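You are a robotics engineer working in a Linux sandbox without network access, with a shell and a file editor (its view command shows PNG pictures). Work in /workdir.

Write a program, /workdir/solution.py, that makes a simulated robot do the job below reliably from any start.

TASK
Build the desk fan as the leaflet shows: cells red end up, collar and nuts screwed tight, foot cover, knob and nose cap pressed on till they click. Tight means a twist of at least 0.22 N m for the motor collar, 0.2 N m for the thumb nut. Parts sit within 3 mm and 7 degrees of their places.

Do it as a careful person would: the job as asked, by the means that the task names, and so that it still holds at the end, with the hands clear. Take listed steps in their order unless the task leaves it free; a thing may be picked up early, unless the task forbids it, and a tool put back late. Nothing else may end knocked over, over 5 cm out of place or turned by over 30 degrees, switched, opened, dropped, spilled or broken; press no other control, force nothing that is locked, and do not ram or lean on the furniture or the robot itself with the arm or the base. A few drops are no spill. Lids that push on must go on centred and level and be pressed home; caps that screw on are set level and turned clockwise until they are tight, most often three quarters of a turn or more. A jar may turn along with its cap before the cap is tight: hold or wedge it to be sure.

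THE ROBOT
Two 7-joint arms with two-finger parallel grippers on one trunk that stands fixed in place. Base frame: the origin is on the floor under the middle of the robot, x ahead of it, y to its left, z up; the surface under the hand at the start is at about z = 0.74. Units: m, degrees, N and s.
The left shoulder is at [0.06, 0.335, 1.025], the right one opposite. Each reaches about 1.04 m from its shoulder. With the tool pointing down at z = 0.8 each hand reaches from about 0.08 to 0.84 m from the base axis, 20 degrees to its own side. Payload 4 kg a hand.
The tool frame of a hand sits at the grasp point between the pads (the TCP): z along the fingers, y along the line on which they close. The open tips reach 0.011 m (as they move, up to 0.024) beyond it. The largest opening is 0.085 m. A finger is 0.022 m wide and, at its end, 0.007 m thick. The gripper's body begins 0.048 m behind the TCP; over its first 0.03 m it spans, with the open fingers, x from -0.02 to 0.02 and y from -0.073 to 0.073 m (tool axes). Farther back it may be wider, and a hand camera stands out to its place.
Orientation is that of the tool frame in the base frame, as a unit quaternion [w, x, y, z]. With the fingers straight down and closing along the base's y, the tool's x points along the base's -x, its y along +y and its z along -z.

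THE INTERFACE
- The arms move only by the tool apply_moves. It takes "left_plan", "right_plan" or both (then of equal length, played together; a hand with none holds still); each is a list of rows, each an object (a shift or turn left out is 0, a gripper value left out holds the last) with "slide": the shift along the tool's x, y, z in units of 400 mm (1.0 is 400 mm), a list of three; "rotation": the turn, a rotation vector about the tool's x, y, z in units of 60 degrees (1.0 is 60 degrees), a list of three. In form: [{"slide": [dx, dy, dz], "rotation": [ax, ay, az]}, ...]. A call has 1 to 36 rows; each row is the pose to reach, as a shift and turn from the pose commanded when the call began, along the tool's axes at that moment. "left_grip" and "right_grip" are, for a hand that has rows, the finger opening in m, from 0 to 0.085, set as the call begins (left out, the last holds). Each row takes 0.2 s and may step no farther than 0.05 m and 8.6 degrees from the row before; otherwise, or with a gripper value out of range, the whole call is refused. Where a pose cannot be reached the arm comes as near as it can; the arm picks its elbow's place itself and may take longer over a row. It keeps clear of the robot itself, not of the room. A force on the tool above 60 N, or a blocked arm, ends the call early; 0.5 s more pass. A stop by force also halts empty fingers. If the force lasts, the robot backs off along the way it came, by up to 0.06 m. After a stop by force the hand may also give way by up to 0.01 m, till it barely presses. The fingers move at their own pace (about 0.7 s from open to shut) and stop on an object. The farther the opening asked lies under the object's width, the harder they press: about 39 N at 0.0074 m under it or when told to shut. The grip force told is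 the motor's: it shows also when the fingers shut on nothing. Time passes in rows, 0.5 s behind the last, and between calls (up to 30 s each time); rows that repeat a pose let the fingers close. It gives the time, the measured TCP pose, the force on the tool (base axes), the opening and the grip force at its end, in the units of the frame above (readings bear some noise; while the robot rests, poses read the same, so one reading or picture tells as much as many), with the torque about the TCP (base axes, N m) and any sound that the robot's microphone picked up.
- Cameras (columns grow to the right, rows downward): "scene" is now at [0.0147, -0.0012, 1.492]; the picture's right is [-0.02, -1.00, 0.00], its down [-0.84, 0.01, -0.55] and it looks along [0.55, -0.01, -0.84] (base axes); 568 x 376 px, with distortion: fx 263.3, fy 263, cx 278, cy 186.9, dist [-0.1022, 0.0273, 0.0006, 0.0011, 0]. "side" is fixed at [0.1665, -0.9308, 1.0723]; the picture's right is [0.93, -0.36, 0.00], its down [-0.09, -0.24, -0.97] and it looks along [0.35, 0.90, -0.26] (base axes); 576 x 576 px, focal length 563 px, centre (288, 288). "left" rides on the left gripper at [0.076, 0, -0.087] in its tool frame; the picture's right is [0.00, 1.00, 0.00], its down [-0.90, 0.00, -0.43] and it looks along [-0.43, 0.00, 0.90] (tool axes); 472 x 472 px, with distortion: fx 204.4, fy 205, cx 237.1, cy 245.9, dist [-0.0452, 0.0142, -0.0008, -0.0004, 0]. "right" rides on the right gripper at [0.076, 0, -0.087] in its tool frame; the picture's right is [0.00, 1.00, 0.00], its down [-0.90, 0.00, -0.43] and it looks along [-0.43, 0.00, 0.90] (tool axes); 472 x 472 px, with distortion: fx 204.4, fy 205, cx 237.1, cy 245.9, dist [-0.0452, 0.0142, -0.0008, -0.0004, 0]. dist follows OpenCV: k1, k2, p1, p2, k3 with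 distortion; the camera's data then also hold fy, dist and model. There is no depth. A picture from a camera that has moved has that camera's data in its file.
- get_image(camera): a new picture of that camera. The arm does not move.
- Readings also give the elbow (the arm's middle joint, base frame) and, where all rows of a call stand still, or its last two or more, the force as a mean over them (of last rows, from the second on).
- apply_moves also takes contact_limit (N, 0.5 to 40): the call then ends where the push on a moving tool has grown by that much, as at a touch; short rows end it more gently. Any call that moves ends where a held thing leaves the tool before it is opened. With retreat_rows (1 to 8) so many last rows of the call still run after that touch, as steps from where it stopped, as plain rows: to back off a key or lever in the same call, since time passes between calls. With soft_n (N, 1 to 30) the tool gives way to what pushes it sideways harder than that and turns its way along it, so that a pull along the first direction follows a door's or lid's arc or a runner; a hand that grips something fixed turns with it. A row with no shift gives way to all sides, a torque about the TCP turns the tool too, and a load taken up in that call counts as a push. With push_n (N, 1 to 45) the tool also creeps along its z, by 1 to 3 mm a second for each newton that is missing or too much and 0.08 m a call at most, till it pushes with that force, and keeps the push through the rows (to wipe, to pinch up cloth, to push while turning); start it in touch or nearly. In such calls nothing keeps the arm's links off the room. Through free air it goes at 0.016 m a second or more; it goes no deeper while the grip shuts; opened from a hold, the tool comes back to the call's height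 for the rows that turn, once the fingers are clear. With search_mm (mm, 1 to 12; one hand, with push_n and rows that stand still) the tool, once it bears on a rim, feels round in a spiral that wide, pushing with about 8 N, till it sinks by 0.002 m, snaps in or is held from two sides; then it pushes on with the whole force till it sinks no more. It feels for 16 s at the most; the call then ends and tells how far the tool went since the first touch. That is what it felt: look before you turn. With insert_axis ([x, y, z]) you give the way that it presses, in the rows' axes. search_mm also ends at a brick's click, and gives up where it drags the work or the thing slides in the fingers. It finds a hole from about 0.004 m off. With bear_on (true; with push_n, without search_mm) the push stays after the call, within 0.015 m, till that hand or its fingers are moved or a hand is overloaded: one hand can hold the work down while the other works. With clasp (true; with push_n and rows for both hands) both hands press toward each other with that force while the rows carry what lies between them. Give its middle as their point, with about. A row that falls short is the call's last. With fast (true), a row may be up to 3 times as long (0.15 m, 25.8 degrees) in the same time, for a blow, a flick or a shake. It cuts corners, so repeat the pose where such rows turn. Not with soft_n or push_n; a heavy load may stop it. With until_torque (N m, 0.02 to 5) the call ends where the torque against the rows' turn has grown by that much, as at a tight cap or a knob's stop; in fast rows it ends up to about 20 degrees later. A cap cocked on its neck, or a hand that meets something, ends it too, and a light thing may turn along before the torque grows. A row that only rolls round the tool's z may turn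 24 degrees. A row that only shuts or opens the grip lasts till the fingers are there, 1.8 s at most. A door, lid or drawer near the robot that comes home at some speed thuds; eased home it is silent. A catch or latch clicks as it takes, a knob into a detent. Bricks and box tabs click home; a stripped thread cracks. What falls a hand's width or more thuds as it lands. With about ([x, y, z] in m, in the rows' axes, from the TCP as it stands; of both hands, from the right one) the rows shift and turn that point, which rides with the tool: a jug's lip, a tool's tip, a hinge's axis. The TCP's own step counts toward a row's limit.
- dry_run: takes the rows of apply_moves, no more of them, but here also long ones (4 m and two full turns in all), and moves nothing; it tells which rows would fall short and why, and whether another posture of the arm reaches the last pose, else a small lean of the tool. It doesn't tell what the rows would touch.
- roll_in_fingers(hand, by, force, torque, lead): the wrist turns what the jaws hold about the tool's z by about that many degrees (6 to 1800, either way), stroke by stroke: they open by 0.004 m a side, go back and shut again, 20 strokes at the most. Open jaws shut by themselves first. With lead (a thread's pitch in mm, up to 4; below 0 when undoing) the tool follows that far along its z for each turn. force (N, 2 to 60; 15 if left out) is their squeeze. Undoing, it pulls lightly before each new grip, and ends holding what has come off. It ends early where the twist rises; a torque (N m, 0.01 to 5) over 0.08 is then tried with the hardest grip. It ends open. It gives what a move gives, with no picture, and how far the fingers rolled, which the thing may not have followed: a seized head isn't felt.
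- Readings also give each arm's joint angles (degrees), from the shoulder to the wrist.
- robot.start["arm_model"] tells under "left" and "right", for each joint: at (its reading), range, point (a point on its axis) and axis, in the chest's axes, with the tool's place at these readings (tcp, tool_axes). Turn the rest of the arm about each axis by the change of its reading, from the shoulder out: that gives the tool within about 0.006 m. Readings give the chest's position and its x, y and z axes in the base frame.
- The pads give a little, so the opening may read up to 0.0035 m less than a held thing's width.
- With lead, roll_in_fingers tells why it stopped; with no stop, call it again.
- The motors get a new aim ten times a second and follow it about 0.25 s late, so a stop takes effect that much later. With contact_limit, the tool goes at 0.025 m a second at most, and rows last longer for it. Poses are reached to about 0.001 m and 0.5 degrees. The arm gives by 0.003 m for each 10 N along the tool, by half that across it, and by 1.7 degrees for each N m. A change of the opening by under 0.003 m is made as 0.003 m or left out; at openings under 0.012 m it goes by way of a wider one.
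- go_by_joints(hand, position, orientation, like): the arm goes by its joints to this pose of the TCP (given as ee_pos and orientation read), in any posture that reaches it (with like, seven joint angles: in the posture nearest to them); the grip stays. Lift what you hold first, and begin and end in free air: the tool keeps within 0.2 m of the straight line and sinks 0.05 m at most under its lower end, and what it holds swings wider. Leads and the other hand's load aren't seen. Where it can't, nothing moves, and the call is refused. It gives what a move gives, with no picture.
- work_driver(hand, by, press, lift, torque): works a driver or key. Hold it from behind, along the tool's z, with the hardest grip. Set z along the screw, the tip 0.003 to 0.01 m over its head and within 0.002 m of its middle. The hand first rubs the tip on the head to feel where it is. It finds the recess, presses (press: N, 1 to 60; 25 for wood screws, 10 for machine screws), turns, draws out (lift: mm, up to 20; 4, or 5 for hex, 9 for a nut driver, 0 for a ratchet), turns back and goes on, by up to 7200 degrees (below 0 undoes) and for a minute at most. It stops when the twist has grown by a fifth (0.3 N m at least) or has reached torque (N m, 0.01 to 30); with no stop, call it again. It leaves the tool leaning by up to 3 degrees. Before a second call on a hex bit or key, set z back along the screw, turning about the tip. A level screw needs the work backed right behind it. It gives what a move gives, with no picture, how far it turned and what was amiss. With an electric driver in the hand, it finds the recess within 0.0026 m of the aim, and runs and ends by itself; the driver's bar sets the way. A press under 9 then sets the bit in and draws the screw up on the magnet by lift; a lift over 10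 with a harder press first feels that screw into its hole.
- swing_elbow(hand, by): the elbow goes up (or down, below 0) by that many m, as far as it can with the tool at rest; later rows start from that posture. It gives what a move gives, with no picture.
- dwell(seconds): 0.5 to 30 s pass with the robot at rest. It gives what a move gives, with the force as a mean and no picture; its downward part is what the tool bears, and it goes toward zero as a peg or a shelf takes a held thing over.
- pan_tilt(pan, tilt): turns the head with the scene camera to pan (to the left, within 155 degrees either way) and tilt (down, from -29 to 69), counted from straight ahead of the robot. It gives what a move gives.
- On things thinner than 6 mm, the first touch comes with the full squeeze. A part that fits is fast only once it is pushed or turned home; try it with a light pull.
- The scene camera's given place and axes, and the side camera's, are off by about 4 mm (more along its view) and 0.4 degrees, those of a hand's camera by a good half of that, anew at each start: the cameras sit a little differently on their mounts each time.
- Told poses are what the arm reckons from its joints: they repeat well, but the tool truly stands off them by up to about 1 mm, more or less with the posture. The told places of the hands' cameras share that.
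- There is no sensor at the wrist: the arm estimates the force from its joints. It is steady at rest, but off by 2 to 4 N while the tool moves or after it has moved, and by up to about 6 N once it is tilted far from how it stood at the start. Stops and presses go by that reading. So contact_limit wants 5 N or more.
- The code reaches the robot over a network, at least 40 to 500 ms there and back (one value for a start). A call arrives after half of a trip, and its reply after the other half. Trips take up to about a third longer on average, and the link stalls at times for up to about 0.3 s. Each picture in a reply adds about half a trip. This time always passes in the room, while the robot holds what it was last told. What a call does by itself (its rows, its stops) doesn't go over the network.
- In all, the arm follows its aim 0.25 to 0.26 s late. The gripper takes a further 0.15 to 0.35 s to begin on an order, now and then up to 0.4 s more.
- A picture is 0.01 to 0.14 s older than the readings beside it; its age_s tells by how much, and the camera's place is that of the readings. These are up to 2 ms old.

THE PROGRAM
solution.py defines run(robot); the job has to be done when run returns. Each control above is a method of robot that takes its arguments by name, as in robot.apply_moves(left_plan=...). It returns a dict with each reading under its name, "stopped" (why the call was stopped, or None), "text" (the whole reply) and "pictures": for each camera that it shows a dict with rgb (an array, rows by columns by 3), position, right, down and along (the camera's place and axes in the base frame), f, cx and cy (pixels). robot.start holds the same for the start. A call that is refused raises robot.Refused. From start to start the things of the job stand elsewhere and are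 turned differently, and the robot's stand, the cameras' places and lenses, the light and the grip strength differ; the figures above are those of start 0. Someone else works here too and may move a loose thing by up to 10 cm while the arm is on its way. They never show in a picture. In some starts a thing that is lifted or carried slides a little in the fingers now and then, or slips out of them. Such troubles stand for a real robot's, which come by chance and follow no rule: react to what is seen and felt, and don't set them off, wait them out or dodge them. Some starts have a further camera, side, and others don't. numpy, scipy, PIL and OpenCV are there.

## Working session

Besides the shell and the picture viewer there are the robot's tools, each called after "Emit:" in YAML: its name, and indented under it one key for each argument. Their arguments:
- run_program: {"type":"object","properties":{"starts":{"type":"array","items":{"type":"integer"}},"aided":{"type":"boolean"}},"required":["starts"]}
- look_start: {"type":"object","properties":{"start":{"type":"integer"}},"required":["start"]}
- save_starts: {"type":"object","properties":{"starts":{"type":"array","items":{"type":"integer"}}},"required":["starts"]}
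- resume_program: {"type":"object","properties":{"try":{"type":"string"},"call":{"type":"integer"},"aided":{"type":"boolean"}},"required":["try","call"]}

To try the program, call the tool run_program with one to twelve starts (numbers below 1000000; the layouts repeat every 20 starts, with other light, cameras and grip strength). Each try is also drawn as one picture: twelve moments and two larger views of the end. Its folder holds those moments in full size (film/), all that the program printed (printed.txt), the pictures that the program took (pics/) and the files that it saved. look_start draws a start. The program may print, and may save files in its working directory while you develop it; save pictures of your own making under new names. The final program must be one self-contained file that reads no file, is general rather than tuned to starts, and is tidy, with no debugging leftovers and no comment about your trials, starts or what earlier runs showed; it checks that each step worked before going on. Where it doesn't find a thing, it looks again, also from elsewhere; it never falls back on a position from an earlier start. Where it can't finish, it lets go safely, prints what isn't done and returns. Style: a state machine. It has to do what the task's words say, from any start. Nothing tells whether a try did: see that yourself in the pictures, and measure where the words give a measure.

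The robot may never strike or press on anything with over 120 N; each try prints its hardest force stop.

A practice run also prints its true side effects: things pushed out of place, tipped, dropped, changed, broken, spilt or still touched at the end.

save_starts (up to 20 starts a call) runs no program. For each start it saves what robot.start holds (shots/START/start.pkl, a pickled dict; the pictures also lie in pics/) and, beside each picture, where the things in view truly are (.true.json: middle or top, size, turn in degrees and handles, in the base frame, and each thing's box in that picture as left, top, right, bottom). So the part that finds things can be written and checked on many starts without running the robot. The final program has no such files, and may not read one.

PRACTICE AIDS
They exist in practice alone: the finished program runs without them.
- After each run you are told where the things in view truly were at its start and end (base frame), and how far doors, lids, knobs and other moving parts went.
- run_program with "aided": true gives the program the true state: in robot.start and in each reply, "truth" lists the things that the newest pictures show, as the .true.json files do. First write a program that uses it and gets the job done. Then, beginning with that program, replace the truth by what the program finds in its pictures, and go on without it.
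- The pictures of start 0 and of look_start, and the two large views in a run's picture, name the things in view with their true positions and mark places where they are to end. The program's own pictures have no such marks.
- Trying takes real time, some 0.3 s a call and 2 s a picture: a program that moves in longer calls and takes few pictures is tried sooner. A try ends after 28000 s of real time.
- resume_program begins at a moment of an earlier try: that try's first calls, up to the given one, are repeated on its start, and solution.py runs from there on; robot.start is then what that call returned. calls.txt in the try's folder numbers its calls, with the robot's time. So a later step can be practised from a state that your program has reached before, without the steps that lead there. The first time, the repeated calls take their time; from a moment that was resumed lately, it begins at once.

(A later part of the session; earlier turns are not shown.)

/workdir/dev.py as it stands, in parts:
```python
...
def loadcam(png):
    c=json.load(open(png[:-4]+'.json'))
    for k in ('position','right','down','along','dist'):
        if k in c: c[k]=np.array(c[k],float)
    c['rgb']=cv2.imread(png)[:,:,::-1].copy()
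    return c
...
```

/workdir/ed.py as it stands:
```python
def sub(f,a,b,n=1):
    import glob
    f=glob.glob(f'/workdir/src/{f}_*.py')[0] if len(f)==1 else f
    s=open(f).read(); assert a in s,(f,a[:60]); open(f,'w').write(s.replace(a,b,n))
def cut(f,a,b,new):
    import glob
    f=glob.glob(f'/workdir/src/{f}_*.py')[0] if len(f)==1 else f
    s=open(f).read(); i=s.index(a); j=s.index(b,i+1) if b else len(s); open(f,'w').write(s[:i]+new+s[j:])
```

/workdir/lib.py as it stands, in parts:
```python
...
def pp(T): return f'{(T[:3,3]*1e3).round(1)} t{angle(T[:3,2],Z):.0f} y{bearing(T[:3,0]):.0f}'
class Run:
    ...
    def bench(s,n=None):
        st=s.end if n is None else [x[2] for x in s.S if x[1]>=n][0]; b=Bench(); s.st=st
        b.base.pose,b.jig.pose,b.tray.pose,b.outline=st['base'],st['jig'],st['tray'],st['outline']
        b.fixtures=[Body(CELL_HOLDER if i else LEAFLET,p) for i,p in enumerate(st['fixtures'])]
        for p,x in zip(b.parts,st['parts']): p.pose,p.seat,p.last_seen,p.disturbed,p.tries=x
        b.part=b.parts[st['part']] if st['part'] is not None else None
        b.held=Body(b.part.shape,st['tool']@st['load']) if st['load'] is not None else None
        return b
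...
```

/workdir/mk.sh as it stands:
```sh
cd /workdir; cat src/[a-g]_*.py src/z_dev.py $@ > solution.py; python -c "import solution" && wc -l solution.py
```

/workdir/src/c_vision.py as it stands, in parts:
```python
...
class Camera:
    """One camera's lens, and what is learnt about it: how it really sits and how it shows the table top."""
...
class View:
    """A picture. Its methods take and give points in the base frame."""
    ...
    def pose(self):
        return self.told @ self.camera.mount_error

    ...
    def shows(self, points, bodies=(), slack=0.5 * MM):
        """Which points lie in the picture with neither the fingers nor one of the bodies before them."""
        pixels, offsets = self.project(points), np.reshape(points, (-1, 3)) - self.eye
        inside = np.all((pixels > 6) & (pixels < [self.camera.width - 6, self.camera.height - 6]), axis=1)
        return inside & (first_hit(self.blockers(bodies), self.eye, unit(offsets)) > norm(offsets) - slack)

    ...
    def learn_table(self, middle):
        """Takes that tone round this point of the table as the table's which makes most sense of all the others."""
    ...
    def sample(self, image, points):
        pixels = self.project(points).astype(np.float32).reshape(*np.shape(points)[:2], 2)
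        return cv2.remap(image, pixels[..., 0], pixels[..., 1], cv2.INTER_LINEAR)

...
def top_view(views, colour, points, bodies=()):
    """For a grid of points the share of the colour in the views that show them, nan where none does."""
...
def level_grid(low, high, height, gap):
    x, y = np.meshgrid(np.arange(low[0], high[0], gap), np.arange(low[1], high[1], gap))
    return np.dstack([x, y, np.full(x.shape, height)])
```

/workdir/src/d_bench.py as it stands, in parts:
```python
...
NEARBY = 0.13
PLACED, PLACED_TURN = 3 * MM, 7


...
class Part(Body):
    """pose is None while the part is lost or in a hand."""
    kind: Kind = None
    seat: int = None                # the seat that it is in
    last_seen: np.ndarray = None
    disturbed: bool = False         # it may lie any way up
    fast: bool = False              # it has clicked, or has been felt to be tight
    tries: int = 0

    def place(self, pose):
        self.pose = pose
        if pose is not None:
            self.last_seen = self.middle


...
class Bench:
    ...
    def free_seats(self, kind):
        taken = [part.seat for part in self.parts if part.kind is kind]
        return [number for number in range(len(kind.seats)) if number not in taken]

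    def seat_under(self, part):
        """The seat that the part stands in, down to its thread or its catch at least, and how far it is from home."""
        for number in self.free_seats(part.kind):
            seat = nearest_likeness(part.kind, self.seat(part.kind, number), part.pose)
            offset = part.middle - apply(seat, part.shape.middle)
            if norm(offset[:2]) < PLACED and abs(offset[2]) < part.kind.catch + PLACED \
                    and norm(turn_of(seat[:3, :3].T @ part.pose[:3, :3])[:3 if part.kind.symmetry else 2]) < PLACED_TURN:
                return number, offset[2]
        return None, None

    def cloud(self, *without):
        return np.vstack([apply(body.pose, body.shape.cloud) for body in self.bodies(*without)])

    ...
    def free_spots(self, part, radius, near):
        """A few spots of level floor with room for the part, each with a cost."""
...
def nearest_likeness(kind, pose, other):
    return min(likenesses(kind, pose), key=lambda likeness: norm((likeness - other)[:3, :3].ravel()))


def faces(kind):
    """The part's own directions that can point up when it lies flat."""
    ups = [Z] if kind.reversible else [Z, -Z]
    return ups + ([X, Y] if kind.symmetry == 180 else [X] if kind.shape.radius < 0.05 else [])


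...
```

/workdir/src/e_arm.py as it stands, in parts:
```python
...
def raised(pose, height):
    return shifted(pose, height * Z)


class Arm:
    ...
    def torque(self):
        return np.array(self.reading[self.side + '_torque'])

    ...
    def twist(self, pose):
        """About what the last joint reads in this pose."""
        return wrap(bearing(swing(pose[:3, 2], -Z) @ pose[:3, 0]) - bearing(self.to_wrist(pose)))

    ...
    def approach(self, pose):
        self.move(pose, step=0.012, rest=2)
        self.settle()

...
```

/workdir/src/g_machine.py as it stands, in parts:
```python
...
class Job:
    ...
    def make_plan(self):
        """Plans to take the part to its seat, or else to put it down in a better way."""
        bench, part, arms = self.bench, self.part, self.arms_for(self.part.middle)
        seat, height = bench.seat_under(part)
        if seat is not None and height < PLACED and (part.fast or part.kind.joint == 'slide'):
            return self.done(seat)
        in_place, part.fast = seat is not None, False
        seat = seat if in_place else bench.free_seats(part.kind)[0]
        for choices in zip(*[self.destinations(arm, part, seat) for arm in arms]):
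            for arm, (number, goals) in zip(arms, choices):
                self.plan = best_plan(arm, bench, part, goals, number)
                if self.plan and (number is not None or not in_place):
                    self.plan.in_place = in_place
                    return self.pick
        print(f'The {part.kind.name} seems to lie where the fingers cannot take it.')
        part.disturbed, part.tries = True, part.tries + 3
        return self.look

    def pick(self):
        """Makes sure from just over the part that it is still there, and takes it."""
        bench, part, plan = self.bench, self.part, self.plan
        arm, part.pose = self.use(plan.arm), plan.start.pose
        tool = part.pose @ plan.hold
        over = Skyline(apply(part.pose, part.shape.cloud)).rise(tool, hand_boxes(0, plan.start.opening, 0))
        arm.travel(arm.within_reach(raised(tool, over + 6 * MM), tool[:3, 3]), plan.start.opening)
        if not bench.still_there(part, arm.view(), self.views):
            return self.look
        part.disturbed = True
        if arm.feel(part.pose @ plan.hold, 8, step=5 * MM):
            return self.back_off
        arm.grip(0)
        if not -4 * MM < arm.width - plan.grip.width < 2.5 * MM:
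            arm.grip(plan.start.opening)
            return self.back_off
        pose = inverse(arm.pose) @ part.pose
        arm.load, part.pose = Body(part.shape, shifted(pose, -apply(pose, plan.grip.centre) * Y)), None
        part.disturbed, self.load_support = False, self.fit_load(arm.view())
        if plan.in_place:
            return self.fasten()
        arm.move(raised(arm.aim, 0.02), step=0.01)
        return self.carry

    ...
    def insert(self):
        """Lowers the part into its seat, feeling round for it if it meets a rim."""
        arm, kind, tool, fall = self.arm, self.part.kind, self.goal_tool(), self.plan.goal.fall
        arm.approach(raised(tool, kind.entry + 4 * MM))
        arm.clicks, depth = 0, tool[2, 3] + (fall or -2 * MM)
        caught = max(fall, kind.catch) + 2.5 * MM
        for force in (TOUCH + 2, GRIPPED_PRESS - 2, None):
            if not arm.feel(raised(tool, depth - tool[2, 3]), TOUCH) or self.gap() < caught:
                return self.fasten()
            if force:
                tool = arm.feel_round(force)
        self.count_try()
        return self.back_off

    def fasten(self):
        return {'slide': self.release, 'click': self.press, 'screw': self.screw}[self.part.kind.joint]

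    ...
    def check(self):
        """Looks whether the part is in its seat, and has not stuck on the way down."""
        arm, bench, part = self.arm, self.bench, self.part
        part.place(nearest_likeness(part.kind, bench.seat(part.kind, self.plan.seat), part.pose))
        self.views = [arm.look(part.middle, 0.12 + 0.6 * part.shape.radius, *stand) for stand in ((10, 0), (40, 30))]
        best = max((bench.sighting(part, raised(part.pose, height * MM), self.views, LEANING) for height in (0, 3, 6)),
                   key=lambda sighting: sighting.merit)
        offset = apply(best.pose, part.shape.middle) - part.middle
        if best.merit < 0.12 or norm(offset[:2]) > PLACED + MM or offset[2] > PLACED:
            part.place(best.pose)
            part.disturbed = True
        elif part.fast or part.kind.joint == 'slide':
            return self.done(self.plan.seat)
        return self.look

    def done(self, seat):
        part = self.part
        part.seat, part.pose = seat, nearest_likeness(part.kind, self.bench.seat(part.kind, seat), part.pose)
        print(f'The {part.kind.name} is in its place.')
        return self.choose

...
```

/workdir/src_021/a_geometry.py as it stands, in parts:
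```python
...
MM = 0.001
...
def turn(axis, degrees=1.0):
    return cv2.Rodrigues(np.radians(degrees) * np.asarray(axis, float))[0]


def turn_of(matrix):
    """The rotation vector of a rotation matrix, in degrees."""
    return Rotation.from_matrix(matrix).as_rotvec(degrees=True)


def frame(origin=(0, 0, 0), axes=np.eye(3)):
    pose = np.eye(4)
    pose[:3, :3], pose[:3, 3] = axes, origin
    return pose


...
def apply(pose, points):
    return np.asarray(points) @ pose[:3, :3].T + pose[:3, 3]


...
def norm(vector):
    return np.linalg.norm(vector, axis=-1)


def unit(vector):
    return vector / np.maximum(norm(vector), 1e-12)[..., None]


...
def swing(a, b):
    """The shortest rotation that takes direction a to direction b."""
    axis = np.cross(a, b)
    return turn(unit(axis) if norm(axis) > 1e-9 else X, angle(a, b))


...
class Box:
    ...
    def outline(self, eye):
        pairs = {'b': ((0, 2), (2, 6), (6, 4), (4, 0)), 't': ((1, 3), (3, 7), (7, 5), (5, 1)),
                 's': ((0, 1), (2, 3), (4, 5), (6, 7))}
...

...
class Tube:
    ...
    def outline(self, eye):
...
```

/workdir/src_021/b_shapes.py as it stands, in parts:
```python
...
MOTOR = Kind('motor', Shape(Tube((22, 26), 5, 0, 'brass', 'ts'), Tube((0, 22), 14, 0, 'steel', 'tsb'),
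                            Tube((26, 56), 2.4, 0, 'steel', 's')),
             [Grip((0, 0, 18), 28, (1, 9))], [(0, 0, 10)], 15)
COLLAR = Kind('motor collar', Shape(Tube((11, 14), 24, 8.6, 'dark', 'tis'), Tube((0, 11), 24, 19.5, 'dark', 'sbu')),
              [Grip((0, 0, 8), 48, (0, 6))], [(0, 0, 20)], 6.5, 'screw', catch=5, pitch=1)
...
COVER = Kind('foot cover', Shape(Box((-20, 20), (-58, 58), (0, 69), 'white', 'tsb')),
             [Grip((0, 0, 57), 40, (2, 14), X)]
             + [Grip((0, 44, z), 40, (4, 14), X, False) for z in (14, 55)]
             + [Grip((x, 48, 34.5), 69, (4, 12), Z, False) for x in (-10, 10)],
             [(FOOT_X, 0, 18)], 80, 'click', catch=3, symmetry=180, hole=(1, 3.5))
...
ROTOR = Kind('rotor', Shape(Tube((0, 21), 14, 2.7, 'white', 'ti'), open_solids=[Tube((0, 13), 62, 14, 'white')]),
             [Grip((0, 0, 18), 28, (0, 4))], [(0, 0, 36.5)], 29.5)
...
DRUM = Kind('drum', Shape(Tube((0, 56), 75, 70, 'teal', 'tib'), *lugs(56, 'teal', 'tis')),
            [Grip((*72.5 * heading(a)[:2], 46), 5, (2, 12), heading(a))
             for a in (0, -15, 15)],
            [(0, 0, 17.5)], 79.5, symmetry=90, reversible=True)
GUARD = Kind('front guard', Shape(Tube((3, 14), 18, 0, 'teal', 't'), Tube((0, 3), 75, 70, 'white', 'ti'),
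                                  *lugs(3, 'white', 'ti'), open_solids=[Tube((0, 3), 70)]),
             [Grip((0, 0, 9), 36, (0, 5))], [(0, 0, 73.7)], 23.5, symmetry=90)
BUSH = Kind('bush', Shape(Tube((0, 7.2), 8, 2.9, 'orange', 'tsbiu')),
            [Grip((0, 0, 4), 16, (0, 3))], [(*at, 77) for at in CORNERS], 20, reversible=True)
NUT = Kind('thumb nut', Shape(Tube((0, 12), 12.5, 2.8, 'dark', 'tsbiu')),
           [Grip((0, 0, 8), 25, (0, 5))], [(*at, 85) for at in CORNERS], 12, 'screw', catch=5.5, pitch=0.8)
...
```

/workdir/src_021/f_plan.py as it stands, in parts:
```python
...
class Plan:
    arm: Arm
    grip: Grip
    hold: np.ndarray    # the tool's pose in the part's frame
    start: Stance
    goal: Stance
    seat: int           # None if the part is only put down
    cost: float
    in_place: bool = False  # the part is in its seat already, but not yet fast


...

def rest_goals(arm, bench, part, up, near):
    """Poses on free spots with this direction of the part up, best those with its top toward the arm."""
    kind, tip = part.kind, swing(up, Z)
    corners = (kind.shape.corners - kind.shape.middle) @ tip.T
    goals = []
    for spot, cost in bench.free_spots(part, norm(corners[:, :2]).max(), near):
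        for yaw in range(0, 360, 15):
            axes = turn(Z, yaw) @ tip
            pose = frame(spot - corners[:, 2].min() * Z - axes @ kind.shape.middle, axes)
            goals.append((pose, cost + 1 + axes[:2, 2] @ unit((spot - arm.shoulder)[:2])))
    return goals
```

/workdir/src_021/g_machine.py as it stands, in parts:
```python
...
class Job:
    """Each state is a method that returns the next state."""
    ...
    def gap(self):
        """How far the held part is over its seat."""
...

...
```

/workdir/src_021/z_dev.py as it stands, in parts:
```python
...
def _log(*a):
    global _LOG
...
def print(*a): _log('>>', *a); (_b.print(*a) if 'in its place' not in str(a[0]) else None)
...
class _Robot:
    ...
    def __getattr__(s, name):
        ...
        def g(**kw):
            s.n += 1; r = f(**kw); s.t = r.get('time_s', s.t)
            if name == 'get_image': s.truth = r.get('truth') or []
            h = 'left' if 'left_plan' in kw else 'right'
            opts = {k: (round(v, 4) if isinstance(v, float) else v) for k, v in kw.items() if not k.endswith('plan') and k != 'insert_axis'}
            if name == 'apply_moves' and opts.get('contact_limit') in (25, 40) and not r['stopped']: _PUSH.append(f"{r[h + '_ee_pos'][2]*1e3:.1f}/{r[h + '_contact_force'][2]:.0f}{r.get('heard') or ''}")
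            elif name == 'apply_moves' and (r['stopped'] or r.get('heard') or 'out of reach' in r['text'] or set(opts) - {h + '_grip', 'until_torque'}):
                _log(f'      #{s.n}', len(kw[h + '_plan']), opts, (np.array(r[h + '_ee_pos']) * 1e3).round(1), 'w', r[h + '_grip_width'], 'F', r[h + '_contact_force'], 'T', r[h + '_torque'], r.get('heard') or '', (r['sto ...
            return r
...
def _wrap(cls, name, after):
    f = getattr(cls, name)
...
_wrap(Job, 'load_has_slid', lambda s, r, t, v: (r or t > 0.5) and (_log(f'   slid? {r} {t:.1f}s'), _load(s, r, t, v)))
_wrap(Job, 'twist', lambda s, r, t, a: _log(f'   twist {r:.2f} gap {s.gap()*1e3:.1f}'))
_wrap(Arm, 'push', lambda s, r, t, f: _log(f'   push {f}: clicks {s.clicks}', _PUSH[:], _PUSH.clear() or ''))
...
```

```bash
cd /workdir && sed -n '25,46p' runs/021_start9/log.txt | cut -c1-200; echo ...; sed -n '80,330p' runs/021_start9/log.txt | grep -E '^(SCREW|CARRY|INSERT|>>|   twist|   check|   base|BACK)' | cut -c1-180 | head -60; sed -n '72,101p' runs/021_start9/calls.txt | cut -c1-170
```

```text
CARRY motor #48 t=132 r=349 
   load [-0.7  1.  19.1] [ 0.3 -0.1  0.2] w 0.028 [  0.52 119.  ] TRUTH d=[ 0.2 -1.2 -0.3] tilt 0 yaw -50.0 z [0.78, 0.836]
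   base [ 560.4 -190.6  740.8] 0.29 [  0.74 548.  ]
INSERT motor #50 t=136 r=354 
      #52 5 {'contact_limit': 6} [ 560.5 -188.9  790.9] w 0.028 F [0.6, 1.6, 1.5] T [-0.14, -0.04, 0.23]  
RELEASE motor #52 t=139 r=357 gap 3.0
CHECK motor #53 t=140 r=359 
>> The motor is in its place.
   check choose [ 562.4 -188.6  748.4] t4.0 y-165 c0.54 e0.62 n214 h0 m0.28 off [ 0.4  0.8 -2.5] TRUTH d=[ 0.4 -0.6  0.8] tilt 0 yaw -50.0 z [0.75, 0.806]
LOOK motor collar #58 t=146 r=364 
   locate motor collar [ 600.  -386.4  744.8] t0.3 y-0 c0.86 e0.63 n255 h0 m0.54 TRUTH d=[ 0.  -0.4  0.8] tilt 0 yaw -80.0 z [0.744, 0.759]
MAKE_PLAN motor collar #62 t=152 r=369 
   plan 0.9s right seat 0 cost 0.5 w48 tip [0.  0.  6.5] | lean 0 tw -25 op 62 fall 0.0 c 0.0 [ 600.  -386.4  744.8] t0.3 y150 | lean 0 tw -1 op 62 fall 0.0 c 0.0 [ 560.4 -190.6  760.8] t0.0 y-165
PICK motor collar #62 t=152 r=370 
   still True [ 599.9 -386.5  744.7] t0.3 y150 c0.83 e0.52 n151 h0 m0.43 TRUTH d=[-0.  -0.5  0.7] tilt 0 yaw -80.0 z [0.744, 0.759]
      #65 4 {'contact_limit': 8} [ 600.3 -386.7  772.4] w 0.0624 F [0.4, 0.4, 0.5] T [-0.08, 0.03, 0.26]  
   load [-0.1  0.6 19.8] [ 0.2  0.  -0. ] w 0.0476 [  0.35 146.  ] TRUTH d=[-0.  -0.7  0.7] tilt 0 yaw -80.0 z [0.744, 0.759]
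CARRY motor collar #68 t=161 r=380 
   load [-0.7  1.  19.8] [ 0.3 -0.  -0. ] w 0.0476 [  0.46 145.  ] TRUTH d=[ 0.3 -0.4  0.4] tilt 0 yaw -35.0 z [0.78, 0.795]
   base [ 560.2 -190.5  740.9] 0.28 [  0.72 606.  ]
INSERT motor collar #70 t=166 r=387 
      #72 5 {'contact_limit': 6} [ 560.7 -189.2  794.3] w 0.0476 F [0.7, -0.7, 1.4] T [-0.19, 0.17, 0.19]  row 4: the force on the tool changed by as much as was asked
...
SCREW motor collar #149 t=335 r=627 gap 5.5
   twist 0.85 gap 5.3
   twist 0.69 gap 5.7
   check look [ 564.6 -190.   768.5] t5.1 y135 c0.66 e0.47 n282 h0 m0.27 off [2.2 0.9 0.1] TRUTH d=[-2.1 -1.   2.4] tilt 3 yaw -69.0 z [0.764, 0.783]
CARRY motor collar #182 t=383 r=681 
   base [ 560.2 -190.5  740.9] 0.28 [  0.2 595. ]
INSERT motor collar #184 t=385 r=686 
SCREW motor collar #186 t=389 r=690 gap 3.4
   twist 0.58 gap 3.8
   twist 0.67 gap 3.7
   check look [ 561.4 -189.8  764.3] t0.8 y105 c0.67 e0.53 n292 h0 m0.30 off [ 0.  -0.   0.3] TRUTH d=[ 0.4  0.2 -0. ] tilt 3 yaw -94.0 z [0.762, 0.78]
SCREW motor collar #220 t=439 r=747 gap 3.5
   twist 1.13 gap 3.0
   twist 0.89 gap 3.3
   check look [ 561.1 -189.8  764.7] t2.1 y120 c0.66 e0.57 n294 h0 m0.32 off [ 0.   0.  -0.2] TRUTH d=[ 0.3 -0.   0.9] tilt 3 yaw -98.0 z [0.762, 0.78]
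SCREW motor collar #253 t=488 r=804 gap 3.5
   twist 1.09 gap 3.3
   twist 0.90 gap 3.7
   check look [ 561.2 -189.8  764.6] t2.0 y120 c0.66 e0.54 n294 h0 m0.30 off [ 0.   0.1 -0.3] TRUTH d=[0.3 0.  0.9] tilt 3 yaw -101.0 z [0.762, 0.78]
SCREW motor collar #286 t=536 r=858 gap 3.4
   twist 0.50 gap 3.2
   twist 0.63 gap 3.3
   check look [ 561.2 -189.9  764.5] t1.7 y150 c0.66 e0.56 n296 h0 m0.31 off [ 0.   0.  -0.1] TRUTH d=[ 0.4 -0.1  0.6] tilt 3 yaw -102.0 z [0.762, 0.78]
SCREW motor collar #320 t=587 r=917 gap 3.7
   twist 0.85 gap 3.4
   twist 1.10 gap 3.4
   check look [ 561.2 -189.7  764.3] t2.0 y135 c0.67 e0.55 n295 h0 m0.31 off [0.1 0.  0.1] TRUTH d=[0.4 0.1 0.2] tilt 3 yaw -105.0 z [0.762, 0.78]
SCREW motor collar #354 t=637 r=977 gap 3.4
   twist 0.52 gap 3.4
   twist 0.87 gap 3.1
   check look [ 561.2 -189.8  764.7] t1.7 y165 c0.67 e0.53 n295 h0 m0.30 off [0. 0. 0.] TRUTH d=[0.4 0.1 0.6] tilt 3 yaw -106.0 z [0.762, 0.78]
SCREW motor collar #388 t=686 r=1036 gap 3.7
   twist 0.77 gap 3.6
   twist 0.75 gap 3.6
   check look [ 561.1 -189.7  764.4] t2.0 y135 c0.67 e0.53 n295 h0 m0.30 off [ 0.   0.  -0.3] TRUTH d=[0.2 0.1 0.6] tilt 3 yaw -107.0 z [0.762, 0.78]
SCREW motor collar #422 t=735 r=1089 gap 3.4
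   twist 0.44 gap 3.4
   twist 0.69 gap 3.3
   check look [ 561.5 -190.1  764.1] t2.0 y165 c0.68 e0.53 n294 h0 m0.30 off [ 0. -0. -0.] TRUTH d=[ 0.6 -0.2  0.1] tilt 3 yaw -108.0 z [0.762, 0.78]
SCREW motor collar #456 t=784 r=1147 gap 3.5
   twist 0.91 gap 3.2
   twist 1.23 gap 3.1
   check look [ 561.4 -189.8  764.1] t1.8 y135 c0.68 e0.59 n295 h0 m0.34 off [ 0. -0. -0.] TRUTH d=[0.6 0.1 0.1] tilt 3 yaw -110.0 z [0.762, 0.78]
SCREW motor collar #490 t=834 r=1210 gap 3.6
   twist 0.67 gap 3.5
   twist 0.69 gap 3.1
   check look [ 561.1 -190.1  764.6] t2.6 y135 c0.66 e0.55 n294 h0 m0.31 off [ 0.1  0.1 -0.5] TRUTH d=[ 0.2 -0.3  1.1] tilt 3 yaw -111.0 z [0.762, 0.78]
SCREW motor collar #523 t=884 r=1271 gap 3.5
   twist 0.70 gap 3.2
   twist 1.12 gap 3.1
>> The motor collar is in its place.
   check choose [ 561.5 -190.   763.6] t3.5 y150 c0.67 e0.53 n288 h0 m0.30 off [1.1 0.1 2.6] TRUTH d=[-0.8 -0.5 -3.1] tilt 3 yaw -112.0 z [0.762, 0.78]
CARRY speed switch #551 t=921 r=1314 
   base [ 560.  -191.1  740.4] 0.01 [  0.36 815.  ]
INSERT speed switch #553 t=927 r=1322 
BACK_OFF speed switch #561 t=968 r=1383 gap 22.0
CARRY speed switch #562 t=969 r=1384 
   base [ 560.1 -191.6  740.2] -0.08 [  0.36 818.  ]
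INSERT speed switch #564 t=971 r=1388 
BACK_OFF speed switch #572 t=1013 r=1448 gap 22.4
72 168.7 s apply_moves
73 172.4 s apply_moves
74 173.5 s apply_moves
75 174.5 s apply_moves
76 175.6 s apply_moves
77 176.6 s apply_moves
78 177.6 s apply_moves
79 185.9 s apply_moves
80 186.9 s apply_moves
81 188.9 s apply_moves
82 195.9 s apply_moves
83 204.1 s apply_moves
84 205.9 s apply_moves
85 212.9 s apply_moves
86 221.4 s apply_moves
87 223.3 s apply_moves
88 230.4 s apply_moves
89 238.6 s apply_moves
90 240.6 s apply_moves
91 245.9 s apply_moves
92 246.9 s apply_moves
93 248.0 s apply_moves
94 249.0 s apply_moves
95 250.1 s apply_moves
96 251.1 s apply_moves
97 252.1 s apply_moves
98 253.2 s apply_moves
99 254.2 s apply_moves
100 255.2 s apply_moves
101 256.7 s apply_moves
```

```bash
cd /workdir && python - <<'EOF'
exec(open('/workdir/ed.py').read())
cut('d',"    def seat_under(self, part):","    def cloud(self",'''    def seat_under(self, part):
        """The seat that the part has entered, and how far it is from home."""
        for number in self.free_seats(part.kind):
            seat = nearest_likeness(part.kind, self.seat(part.kind, number), part.pose)
            offset = part.middle - apply(seat, part.shape.middle)
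            askew = norm(turn_of(seat[:3, :3].T @ part.pose[:3, :3])[:3 if part.kind.symmetry else 2])
            if norm(offset[:2]) < ASTRAY and -ASTRAY < offset[2] < part.kind.entry + PLACED and askew < ASKEW:
                return number, offset[2]
        return None, None

''')
sub('d',"PLACED, PLACED_TURN = 3 * MM, 7\n","PLACED = 3 * MM\nASTRAY, ASKEW = 5 * MM, 12                # a part that seems farther off than this has missed its seat\n")
sub('g','''        seat = seat if in_place else bench.free_seats(part.kind)[0]
''','''        if in_place:
            part.place(raised(nearest_likeness(part.kind, bench.seat(part.kind, seat), part.pose), max(0, height)))
        else:
            seat = bench.free_seats(part.kind)[0]
''')
sub('g','''        if plan.in_place:
            return self.fasten()
''','''        if plan.in_place:
            return self.insert
''')
sub('g','''        arm.approach(raised(tool, kind.entry + 4 * MM))
''','''        if self.gap() > kind.entry + 4 * MM:
            arm.approach(raised(tool, kind.entry + 4 * MM))
''')
sub('g','''        if best.merit < 0.12 or norm(offset[:2]) > PLACED + MM or offset[2] > PLACED:
''','''        least_merit = 0.35 if part.shape.radius > 0.05 else 0.12
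        if best.merit < least_merit or norm(offset[:2]) > PLACED + MM or offset[2] > PLACED:
''')
sub('f',"# the part is in its seat already, but not yet fast","# the part has entered its seat already, and is not to be lifted")
z='/workdir/src/z_dev.py'
sub(z,'''_wrap(Job, 'twist', lambda s, r, t, a: _log(f'   twist {r:.2f} gap {s.gap()*1e3:.1f}'))''','''_un = Arm.untwist
def _untwist(s, a, o):
    w, T, F, z, e = s.width, s.torque, s.force, s.pose[2, 3], turn_of(s.pose[:3, :3] @ s.aim[:3, :3].T)[2]; p = s.pose; r = _un(s, a, o)
    _log(f'   untwist {r:.2f} #{_J.robot.n} w {w*1e3:.1f} T {T[2]:.2f}>{s.torque[2]:.2f} F {F} dF {F - s.force} z {z*1e3:.1f} lag {e:.2f} spring {turn_of(s.pose[:3, :3] @ p[:3, :3].T)[2]:.2f} tw {s.twist(s.pose):.0f}')
    return r
Arm.untwist = _untwist
MOST_SECONDS = 2600''')
sub(z,"            if name == 'get_image': s.truth","            if name == 'swing_elbow': _log('      swing', kw, r['stopped'], r[kw['hand'] + '_joint angles'])\n            if name == 'get_image': s.truth")
EOF
grep -n 'PLACED_TURN' src/*.py; cat t6.py; cat /tmp/x.py
```

```text
# offline planner chains from truth layouts
exec(open('lib.py').read())
import builtins
from multiprocessing import Pool
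R0=Run('017_start2')
NAMES={'motor':'desk fan motor','cell':'blue cell','rotor':'white fan rotor','drum':'fan drum','bush':'orange bush'}
def layout(s):
    f=f'shots/{s}/pics/000_scene.png'; p=dev.loadcam(f); job=Job(FakeRobot(R0)); b=job.bench; b.find_fixtures(View(Camera(p),p))
    T={}
    for g in glob.glob(f'shots/{s}/pics/*.true.json'):
        d=json.load(open(g)); d=d if isinstance(d,list) else d.get('things',d)
        for t in d: T[(t['name'],tuple(np.round(t['centre'],2)))]=t
    for part in b.parts:
        k=[k for k in T if k[0]==NAMES.get(part.kind.name,part.kind.name)]
        if not k: continue
        t=T.pop(k[0]); c=np.array(t['centre']); ax=turn(Z,t['yaw']+(90 if part.kind in(COVER,SWITCH) else 0))
        if part.kind is COVER: ax=turn(Z,t['yaw']+90)@turn(Y,90)
        pose=frame(c-ax@part.shape.middle,ax); cl=apply(pose,part.shape.cloud); part.place(raised(pose,(b.floor(cl)-cl[:,2]).max()))
        if part.kind is CELL: b.fixtures.append(Body(CELL_HOLDER,part.pose))
    for part in b.parts:
        if part.pose is None: part.place(b.tray.pose@frame((-.1,-.1+.065*(b.parts.index(part)%4),TRAY_FLOOR)))
    b.outline=cv2.convexHull(b.cloud(*b.fixtures)[:, :2].astype(np.float32))[:, 0]
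    return job
def advance(job,index):
    b=job.bench
    for p in b.parts[:index]: p.seat=b.free_seats(p.kind)[0]; p.place(b.seat(p.kind,p.seat))
    job.part=b.parts[index]
def chain(job,most=7):
    part=job.part; out=[]; t=time.time()
    for k in range(most):
        part.tries+=1; r=job.make_plan()
        if r.__name__!='pick': return False,out+['none'],time.time()-t
        p=job.plan; up=p.goal.pose[2,:3]
        out.append(f"{p.arm.side[0]}{'S' if p.seat is not None else 'XYZ'[abs(up).argmax()]}{angle((p.start.pose@p.hold)[:3,2],-Z):.0f}/{angle((p.goal.pose@p.hold)[:3,2],-Z):.0f}")
        if p.seat is not None: return True,out,time.time()-t
        part.place(p.goal.pose)
    return False,out,time.time()-t
def print(*a): pass
def shove(job,part,rng,most=0.1,spin=0):
    b=job.bench; cloud=cKDTree(b.cloud(part)[:,:2])
    for _ in range(100):
        pose=shifted(turned(part.pose,turn(Z,rng.uniform(-spin,spin)),part.middle),rng.uniform(0.04,most)*heading(rng.uniform(0,360)))
        if cloud.query(apply(pose,part.shape.cloud)[:,:2])[0].min()>0.004: part.place(pose); return
def one(a):
    s,seed=a; job=layout(s); advance(job,5); rng=np.random.default_rng(seed*100+s)
    if seed: shove(job,job.part,rng,spin=180)
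    at=f'{job.part.middle[:2]} {bearing(job.part.pose[:3,1]):.0f}'
    ok,out,t=chain(job); return f"{s} {seed} {at} {'ok' if ok else 'FAIL'} {' '.join(out)} {t:.0f}s"
if __name__=='__main__':
    with Pool(2) as P:
        for r in P.imap(one,[(s,seed) for seed in map(int,sys.argv[1:]) for s in range(20)]): builtins.print(r,flush=True)
def run(robot):
    b=Bench(); a=Arm(robot,'right',b); a.unfold()
    a.move(frame((0.55,-0.2,0.95),pointing(-Z,bearing(np.array([.49,.135]))+130)))
    def go(deg,step,wrapped,**k):
        an=np.linspace(0,deg,int(abs(deg)/step)+2)[1:]
        rows=[{'slide':[0.0005*np.sin(np.radians(x))/0.4,0,0.0008*x/360/0.4],'rotation':[0,0,(wrap(x) if wrapped else x)/60]} for x in an]
        t=a.reading['time_s']
        try:
            a.reading=robot.apply_moves(right_plan=rows,**k); _b.print(deg,step,wrapped,k,round(a.reading['time_s']-t,2),a.reading['stopped'],a.reading['right_joint angles'],round(a.twist(a.pose),1),a.pose[:3,3]*1e3)
        except robot.Refused as e: _b.print(deg,step,wrapped,k,'refused',str(e)[:200])
    go(260,24,True,fast=True); go(-260,24,False,fast=True)
    go(260,24,True,fast=True,until_torque=0.5); go(-260,24,True,fast=True)
    go(260,16,True,fast=True,until_torque=0.5); go(-260,23,True)
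    go(260,8,True); go(-260,8,False); go(30,8,True)
    for i in range(2): go(200,24,True,fast=True); go(-200,24,True,fast=True)
```

```bash
cd /workdir && python - <<'EOF'
exec(open('/workdir/ed.py').read())
sub('d',"-ASTRAY < offset[2] < part.kind.entry + PLACED and askew < ASKEW:","askew < ASKEW \\\n                    and -ASTRAY < offset[2] < max(part.kind.catch + PLACED, part.kind.entry - 2 * MM):")
EOF
time OMP_NUM_THREADS=1 python t6.py 0 1 2 > /tmp/o1; grep -c ok /tmp/o1; awk 'NF>9 || /FAIL/' /tmp/o1
```

```text
54
4 0 [0.77 0.3 ] -70 ok lY45/45 lS53/37 3s
5 0 [0.66 0.34] 33 ok lX0/0 lY45/45 lS53/37 9s
6 0 [0.77 0.28] -91 ok lX0/0 lY45/45 lS53/37 8s
15 0 [0.75 0.35] -119 ok lX15/15 lY30/60 lS53/37 8s
16 0 [0.74 0.16] 18 ok lX0/0 lY45/45 lS53/37 7s
18 0 [0.62 0.2 ] 67 ok lY45/45 lS53/37 5s
6 1 [0.8 0.3] 83 FAIL none 2s
10 1 [0.89 0.18] 163 ok lX37/37 lY37/53 lS53/37 4s
11 1 [0.82 0.36] -77 FAIL none 2s
16 1 [0.83 0.14] -100 FAIL none 2s
2 2 [0.58 0.36] 110 ok lY45/45 lZ37/53 lS0/0 5s
5 2 [0.69 0.29] 180 FAIL lX0/0 lX0/0 lX0/0 lX0/0 lX0/0 lX0/0 lX0/0 46s
7 2 [0.81 0.2 ] 111 ok lY45/45 lS53/37 3s
10 2 [0.83 0.29] 88 FAIL none 2s
14 2 [0.94 0.25] 60 FAIL none 2s
15 2 [0.79 0.35] 29 ok lX0/0 lY45/45 lS53/37 6s
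real	2m19.284s
user	4m32.729s
sys	0m1.290s
```

```bash
cd /workdir && grep -A3 -E '^(MAKE_PLAN|NEW_GOAL|DROPPED) foot cover' runs/021_start5/log.txt | grep -E 'plan|DROP' | cut -c1-230 | head -8; python - <<'EOF'
exec(open('/workdir/lib.py').read())
r=Run('021_start5'); n=[s[1] for s in r.S if s[0]=='make_plan' and s[2]['part']==5]; print(n); b=r.bench(n[2])
print('base',pp(b.base.pose),'leaflet',pp(b.fixtures[0].pose)); [print(p.kind.name,pp(p.pose)) for p in b.parts if p.kind in(DRUM,GUARD,ROTOR,COVER)]; print(b.outline.round(2).tolist())
EOF
```

```text
   plan 4.8s left seat None cost 3.1 w69 tip [-2.  48.  34.5] | lean 0 tw 30 op 83 fall 0.0 c 0.1 [682.4 309.  759.4] t90.1 y148 | lean 0 tw 56 op 83 fall 0.0 c 3.0 [719.1 323.9 760. ] t90.0 y-30
   plan 8.3s left seat None cost 3.2 w69 tip [-2.  48.  34.5] | lean 0 tw 56 op 83 fall 0.0 c 0.2 [721.1 324.  759.2] t90.2 y175 | lean 0 tw 56 op 83 fall 0.0 c 3.0 [719.1 323.9 760. ] t90.0 y-30
   plan 7.2s left seat None cost 3.2 w69 tip [-2.  48.  34.5] | lean 0 tw 56 op 83 fall 0.0 c 0.2 [720.1 325.5 759.7] t90.1 y180 | lean 0 tw 56 op 83 fall 0.0 c 3.0 [719.1 323.9 760. ] t90.0 y-30
   plan 7.1s left seat None cost 3.2 w69 tip [-2.  48.  34.5] | lean 0 tw 56 op 83 fall 0.0 c 0.2 [720.2 325.  759.5] t90.1 y177 | lean 0 tw 56 op 83 fall 0.0 c 3.0 [719.1 323.9 760. ] t90.0 y-30
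   plan 6.8s left seat None cost 3.2 w69 tip [-2.  48.  34.5] | lean 0 tw 56 op 83 fall 0.0 c 0.2 [719.9 324.7 759.3] t90.1 y-171 | lean 0 tw 56 op 83 fall 0.0 c 3.0 [719.1 323.9 760. ] t90.0 y-30
   plan 10.6s left seat None cost 3.2 w69 tip [-2.  48.  34.5] | lean 0 tw 56 op 83 fall 0.0 c 0.2 [719.9 324.7 759.4] t90.1 y179 | lean 0 tw 56 op 83 fall 0.0 c 3.0 [719.1 323.9 760. ] t90.0 y-30
   plan 7.9s left seat None cost 3.2 w69 tip [-2.  48.  34.5] | lean 0 tw 56 op 83 fall 0.0 c 0.2 [719.8 324.7 759.3] t90.2 y176 | lean 0 tw 56 op 83 fall 0.0 c 3.0 [719.1 323.9 760. ] t90.0 y-30
   plan 6.9s left seat None cost 3.2 w69 tip [-2.  48.  34.5] | lean 0 tw 56 op 83 fall 0.0 c 0.2 [720.3 324.8 759.7] t90.1 y169 | lean 0 tw 56 op 83 fall 0.0 c 3.0 [719.1 323.9 760. ] t90.0 y-30
[168, 183, 198, 213, 228, 243, 258, 273, 288, 303, 318, 333, 348, 363]
base [610.6 -40.6 740.7] t0 y-0 leaflet [799.7  67.2 740. ] t25 y-10
foot cover [720.1 325.5 759.7] t90 y180
rotor [470.5 157.8 739.5] t0 y-0
drum [650.5 169.7 739.5] t0 y3
front guard [504.3 340.9 738.9] t0 y-0
[[0.7300000190734863, 0.3400000035762787], [0.7300000190734863, 0.3400000035762787], [0.6899999976158142, 0.4000000059604645], [0.5099999904632568, 0.41999998688697815], [0.5099999904632568, 0.41999998688697815], [0.5, 0.41999998688697815], [0.5, 0.41999998688697815], [0.4399999976158142, 0.4099999964237213], [0.4399999976158142, 0.4099999964237213], [0.4399999976158142, 0.4099999964237213], [0.4399999976158142, 0.4000000059604645], [0.4399999976158142, 0.4000000059604645], [0.4300000071525574, 0.3499999940395355], [0.4099999964237213, 0.1599999964237213], [0.4099999964237213, 0.1599999964237213], [0.38999998569488525, -0.23000000417232513], [0.4000000059604645, -0.33000001311302185], [0.4300000071525574, -0.4699999988079071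], [0.4300000071525574, -0.5], [0.4300000071525574, -0.5099999904632568], [0.4300000071525574, -0.5199999809265137], [0.4399999976158142, -0.5199999809265137], [0.46000000834465027, -0.5199999809265137], [0.5, -0.5099999904632568], [0.7200000286102295, -0.4699999988079071], [0.7300000190734863, -0.4699999988079071]]
```

```bash
cd /workdir && python - <<'EOF'
exec(open('/workdir/lib.py').read())
ims=[]
for name in ('021_start5','021_start6','021_start11','021_start13','021_start15','021_start12'):
    f=sorted(glob.glob(f'runs/{name}/pics/*_scene.png'))[-1]; p=dev.loadcam(f); v=View(Camera(p),p); v.learn_table(np.array([.58,-.05,.74]))
    pts=level_grid((0.1,-0.9),(1.2,0.9),0.74,5*MM); im=v.sample(v.rgb,pts)*v.shows(pts).reshape(pts.shape[:2])[...,None]
    t=np.nan_to_num(top_view([v],'table',pts)); im[t>0.5]=im[t>0.5]*[.6,1,.6]
    im=np.ascontiguousarray(im.transpose(1,0,2)[::-1,::-1]).astype(np.uint8); ims.append(cv2.resize(im,None,fx=1.4,fy=1.4))
cv2.imwrite('v/a.png',np.vstack([np.hstack(ims[:3]),np.hstack(ims[3:])])[...,::-1])
EOF
```

```text
(no output)
```

View /workdir/v/a.png

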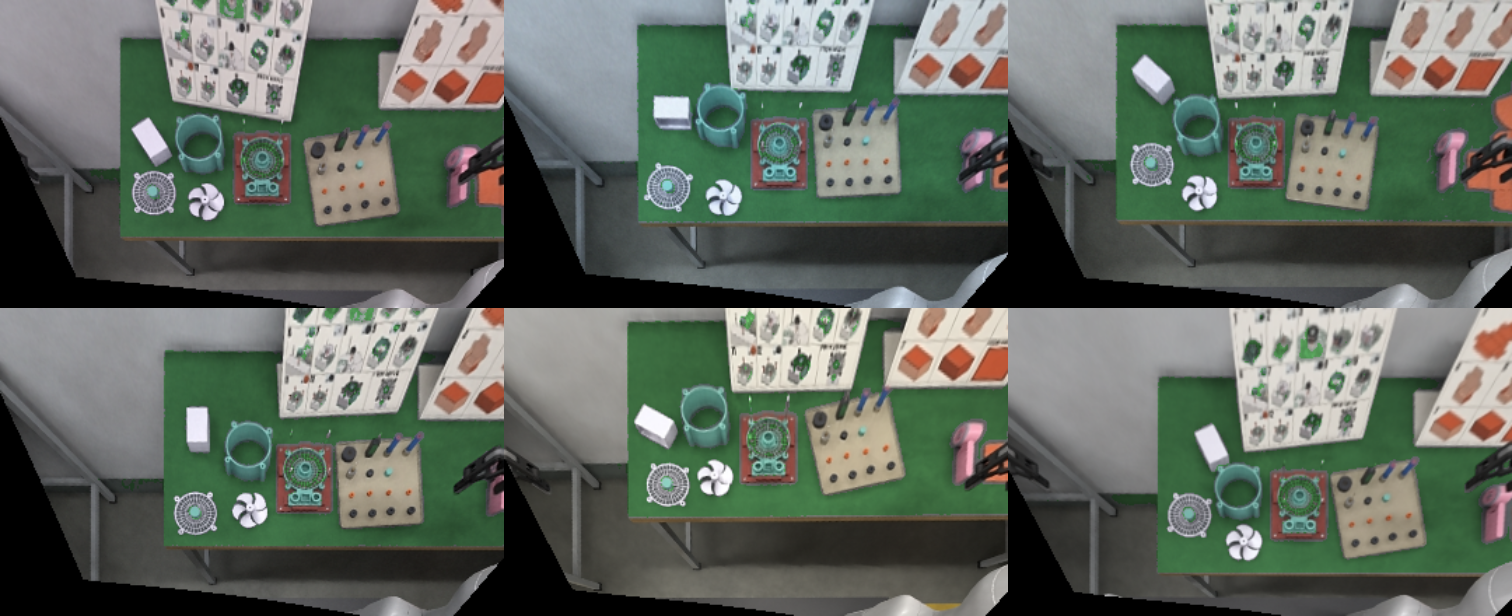

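```bash
cd /workdir && python - <<'EOF'
exec(open('/workdir/ed.py').read())
cut('f',"def rest_goals(",None,'''def rest_goals(arm, bench, part, up, near):
    """Poses on free spots with this direction of the part up, best those with its top or an end toward the arm."""
    kind, tip = part.kind, swing(up, Z)
    corners = (kind.shape.corners - kind.shape.middle) @ tip.T
    lengthwise = np.argmax(np.ptp(kind.shape.corners, axis=0) * (1 - abs(up)))
    goals = []
    for spot, cost in bench.free_spots(part, norm(corners[:, :2]).max(), near):
        for yaw in range(0, 360, 15):
            axes = turn(Z, yaw) @ tip
            pose = frame(spot - corners[:, 2].min() * Z - axes @ kind.shape.middle, axes)
            outward = unit((spot - arm.shoulder)[:2]) @ axes[:2]
            if not any(alike(kind, pose, old) for old in part.dead_ends):
                goals.append((pose, cost + 1 + (-abs(outward[1]) if lengthwise == 1 else outward[2])))
    return goals
''')
sub('d','''def faces(kind):''','''def alike(kind, pose, other):
    return norm(apply(pose, kind.shape.middle) - apply(other, kind.shape.middle)) < 0.04 \\
        and norm(turn_of(nearest_likeness(kind, pose, other)[:3, :3].T @ other[:3, :3])) < 25


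def faces(kind):''')
sub('d',"    tries: int = 0\n","    tries: int = 0\n    dead_ends: tuple = ()           # poses from which it could not be taken to its seat\n")
sub('g','''                    self.plan.in_place = in_place
''','''                    self.plan.in_place = in_place
''')
sub('g','''            for arm, (number, goals) in zip(arms, choices):
                self.plan''','''            for arm, (number, goals) in zip(arms, choices):
                self.plan''')
EOF
sed -n '/def make_plan/,/def pick/p' src/g_machine.py
```

```text
    def make_plan(self):
        """Plans to take the part to its seat, or else to put it down in a better way."""
        bench, part, arms = self.bench, self.part, self.arms_for(self.part.middle)
        seat, height = bench.seat_under(part)
        if seat is not None and height < PLACED and (part.fast or part.kind.joint == 'slide'):
            return self.done(seat)
        in_place, part.fast = seat is not None, False
        if in_place:
            part.place(raised(nearest_likeness(part.kind, bench.seat(part.kind, seat), part.pose), max(0, height)))
        else:
            seat = bench.free_seats(part.kind)[0]
        for choices in zip(*[self.destinations(arm, part, seat) for arm in arms]):
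            for arm, (number, goals) in zip(arms, choices):
                self.plan = best_plan(arm, bench, part, goals, number)
                if self.plan and (number is not None or not in_place):
                    self.plan.in_place = in_place
                    return self.pick
        print(f'The {part.kind.name} seems to lie where the fingers cannot take it.')
        part.disturbed, part.tries = True, part.tries + 3
        return self.look

    def pick(self):
```

```bash
cd /workdir && python - <<'EOF'
exec(open('/workdir/ed.py').read())
sub('d',"    dead_ends: tuple = ()           # poses from which it could not be taken to its seat\n","    rests: tuple = ()               # the poses that it has lain in\n")
sub('f',"part.dead_ends","part.rests")
sub('f','''"""Poses on free spots with this direction of the part up, best those with its top or an end toward the arm."""''','''"""New poses on free spots with this direction of the part up, best those with its top or an end toward the arm."""''')
sub('g','''            seat = bench.free_seats(part.kind)[0]
''','''            seat, part.rests = bench.free_seats(part.kind)[0], (*part.rests, part.pose)
''')
EOF
time OMP_NUM_THREADS=1 python t6.py 0 1 2 3 > /tmp/o1; grep -c ok /tmp/o1; awk 'NF>9 || /FAIL/' /tmp/o1
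```

```text
73
4 0 [0.77 0.3 ] -70 ok lY45/45 lS53/37 3s
5 0 [0.66 0.34] 33 ok lX0/0 lY45/45 lS53/37 7s
6 0 [0.77 0.28] -91 ok lX0/0 lY45/45 lS53/37 6s
15 0 [0.75 0.35] -119 ok lX15/15 lY45/45 lS53/37 7s
16 0 [0.74 0.16] 18 ok lX0/0 lY45/45 lS53/37 6s
18 0 [0.62 0.2 ] 67 ok lY45/45 lS53/37 5s
6 1 [0.8 0.3] 83 FAIL none 2s
10 1 [0.89 0.18] 163 ok lX37/37 lY30/60 lS53/37 4s
11 1 [0.82 0.36] -77 FAIL none 2s
16 1 [0.83 0.14] -100 FAIL none 2s
2 2 [0.58 0.36] 110 ok lY45/45 lZ37/53 lS0/0 5s
5 2 [0.69 0.29] 180 ok lX0/0 lY45/45 lS53/37 5s
7 2 [0.81 0.2 ] 111 ok lY45/45 lS53/37 3s
10 2 [0.83 0.29] 88 FAIL none 2s
14 2 [0.94 0.25] 60 FAIL none 2s
15 2 [0.79 0.35] 29 ok lX0/0 lY45/45 lS53/37 5s
0 3 [0.58 0.37] -161 ok lY37/53 lZ45/45 lS0/0 4s
7 3 [0.71 0.18] -120 ok lX0/0 lY45/45 lS53/37 9s
10 3 [0.86 0.16] 15 ok lX15/15 lY37/53 lS53/37 5s
11 3 [0.83 0.31] -78 FAIL none 2s
16 3 [0.78 0.15] -163 ok lX15/15 lY45/45 lS53/37 6s
17 3 [0.8  0.34] -99 FAIL none 2s
real	2m31.194s
user	4m55.321s
sys	0m1.906s
```

```bash
cd /workdir && cat > /tmp/x.py <<'EOF'
MOST_SECONDS = 1300
def _choose(self):
    for kind, n in ((MOTOR, 1), (COLLAR, 1), (DRUM, 1), (GUARD, 1), (BUSH, 2), (NUT, 2)):
        ps = [p for p in self.bench.parts if p.kind is kind]
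        if sum(p.seat is not None for p in ps) < n:
            self.part = min((p for p in ps if p.seat is None), key=lambda p: p.pose is None); return self.look
_choose.__name__ = 'choose'; Job.choose = _choose
EOF
sh mk.sh /tmp/x.py
```

```text
1985 solution.py
```

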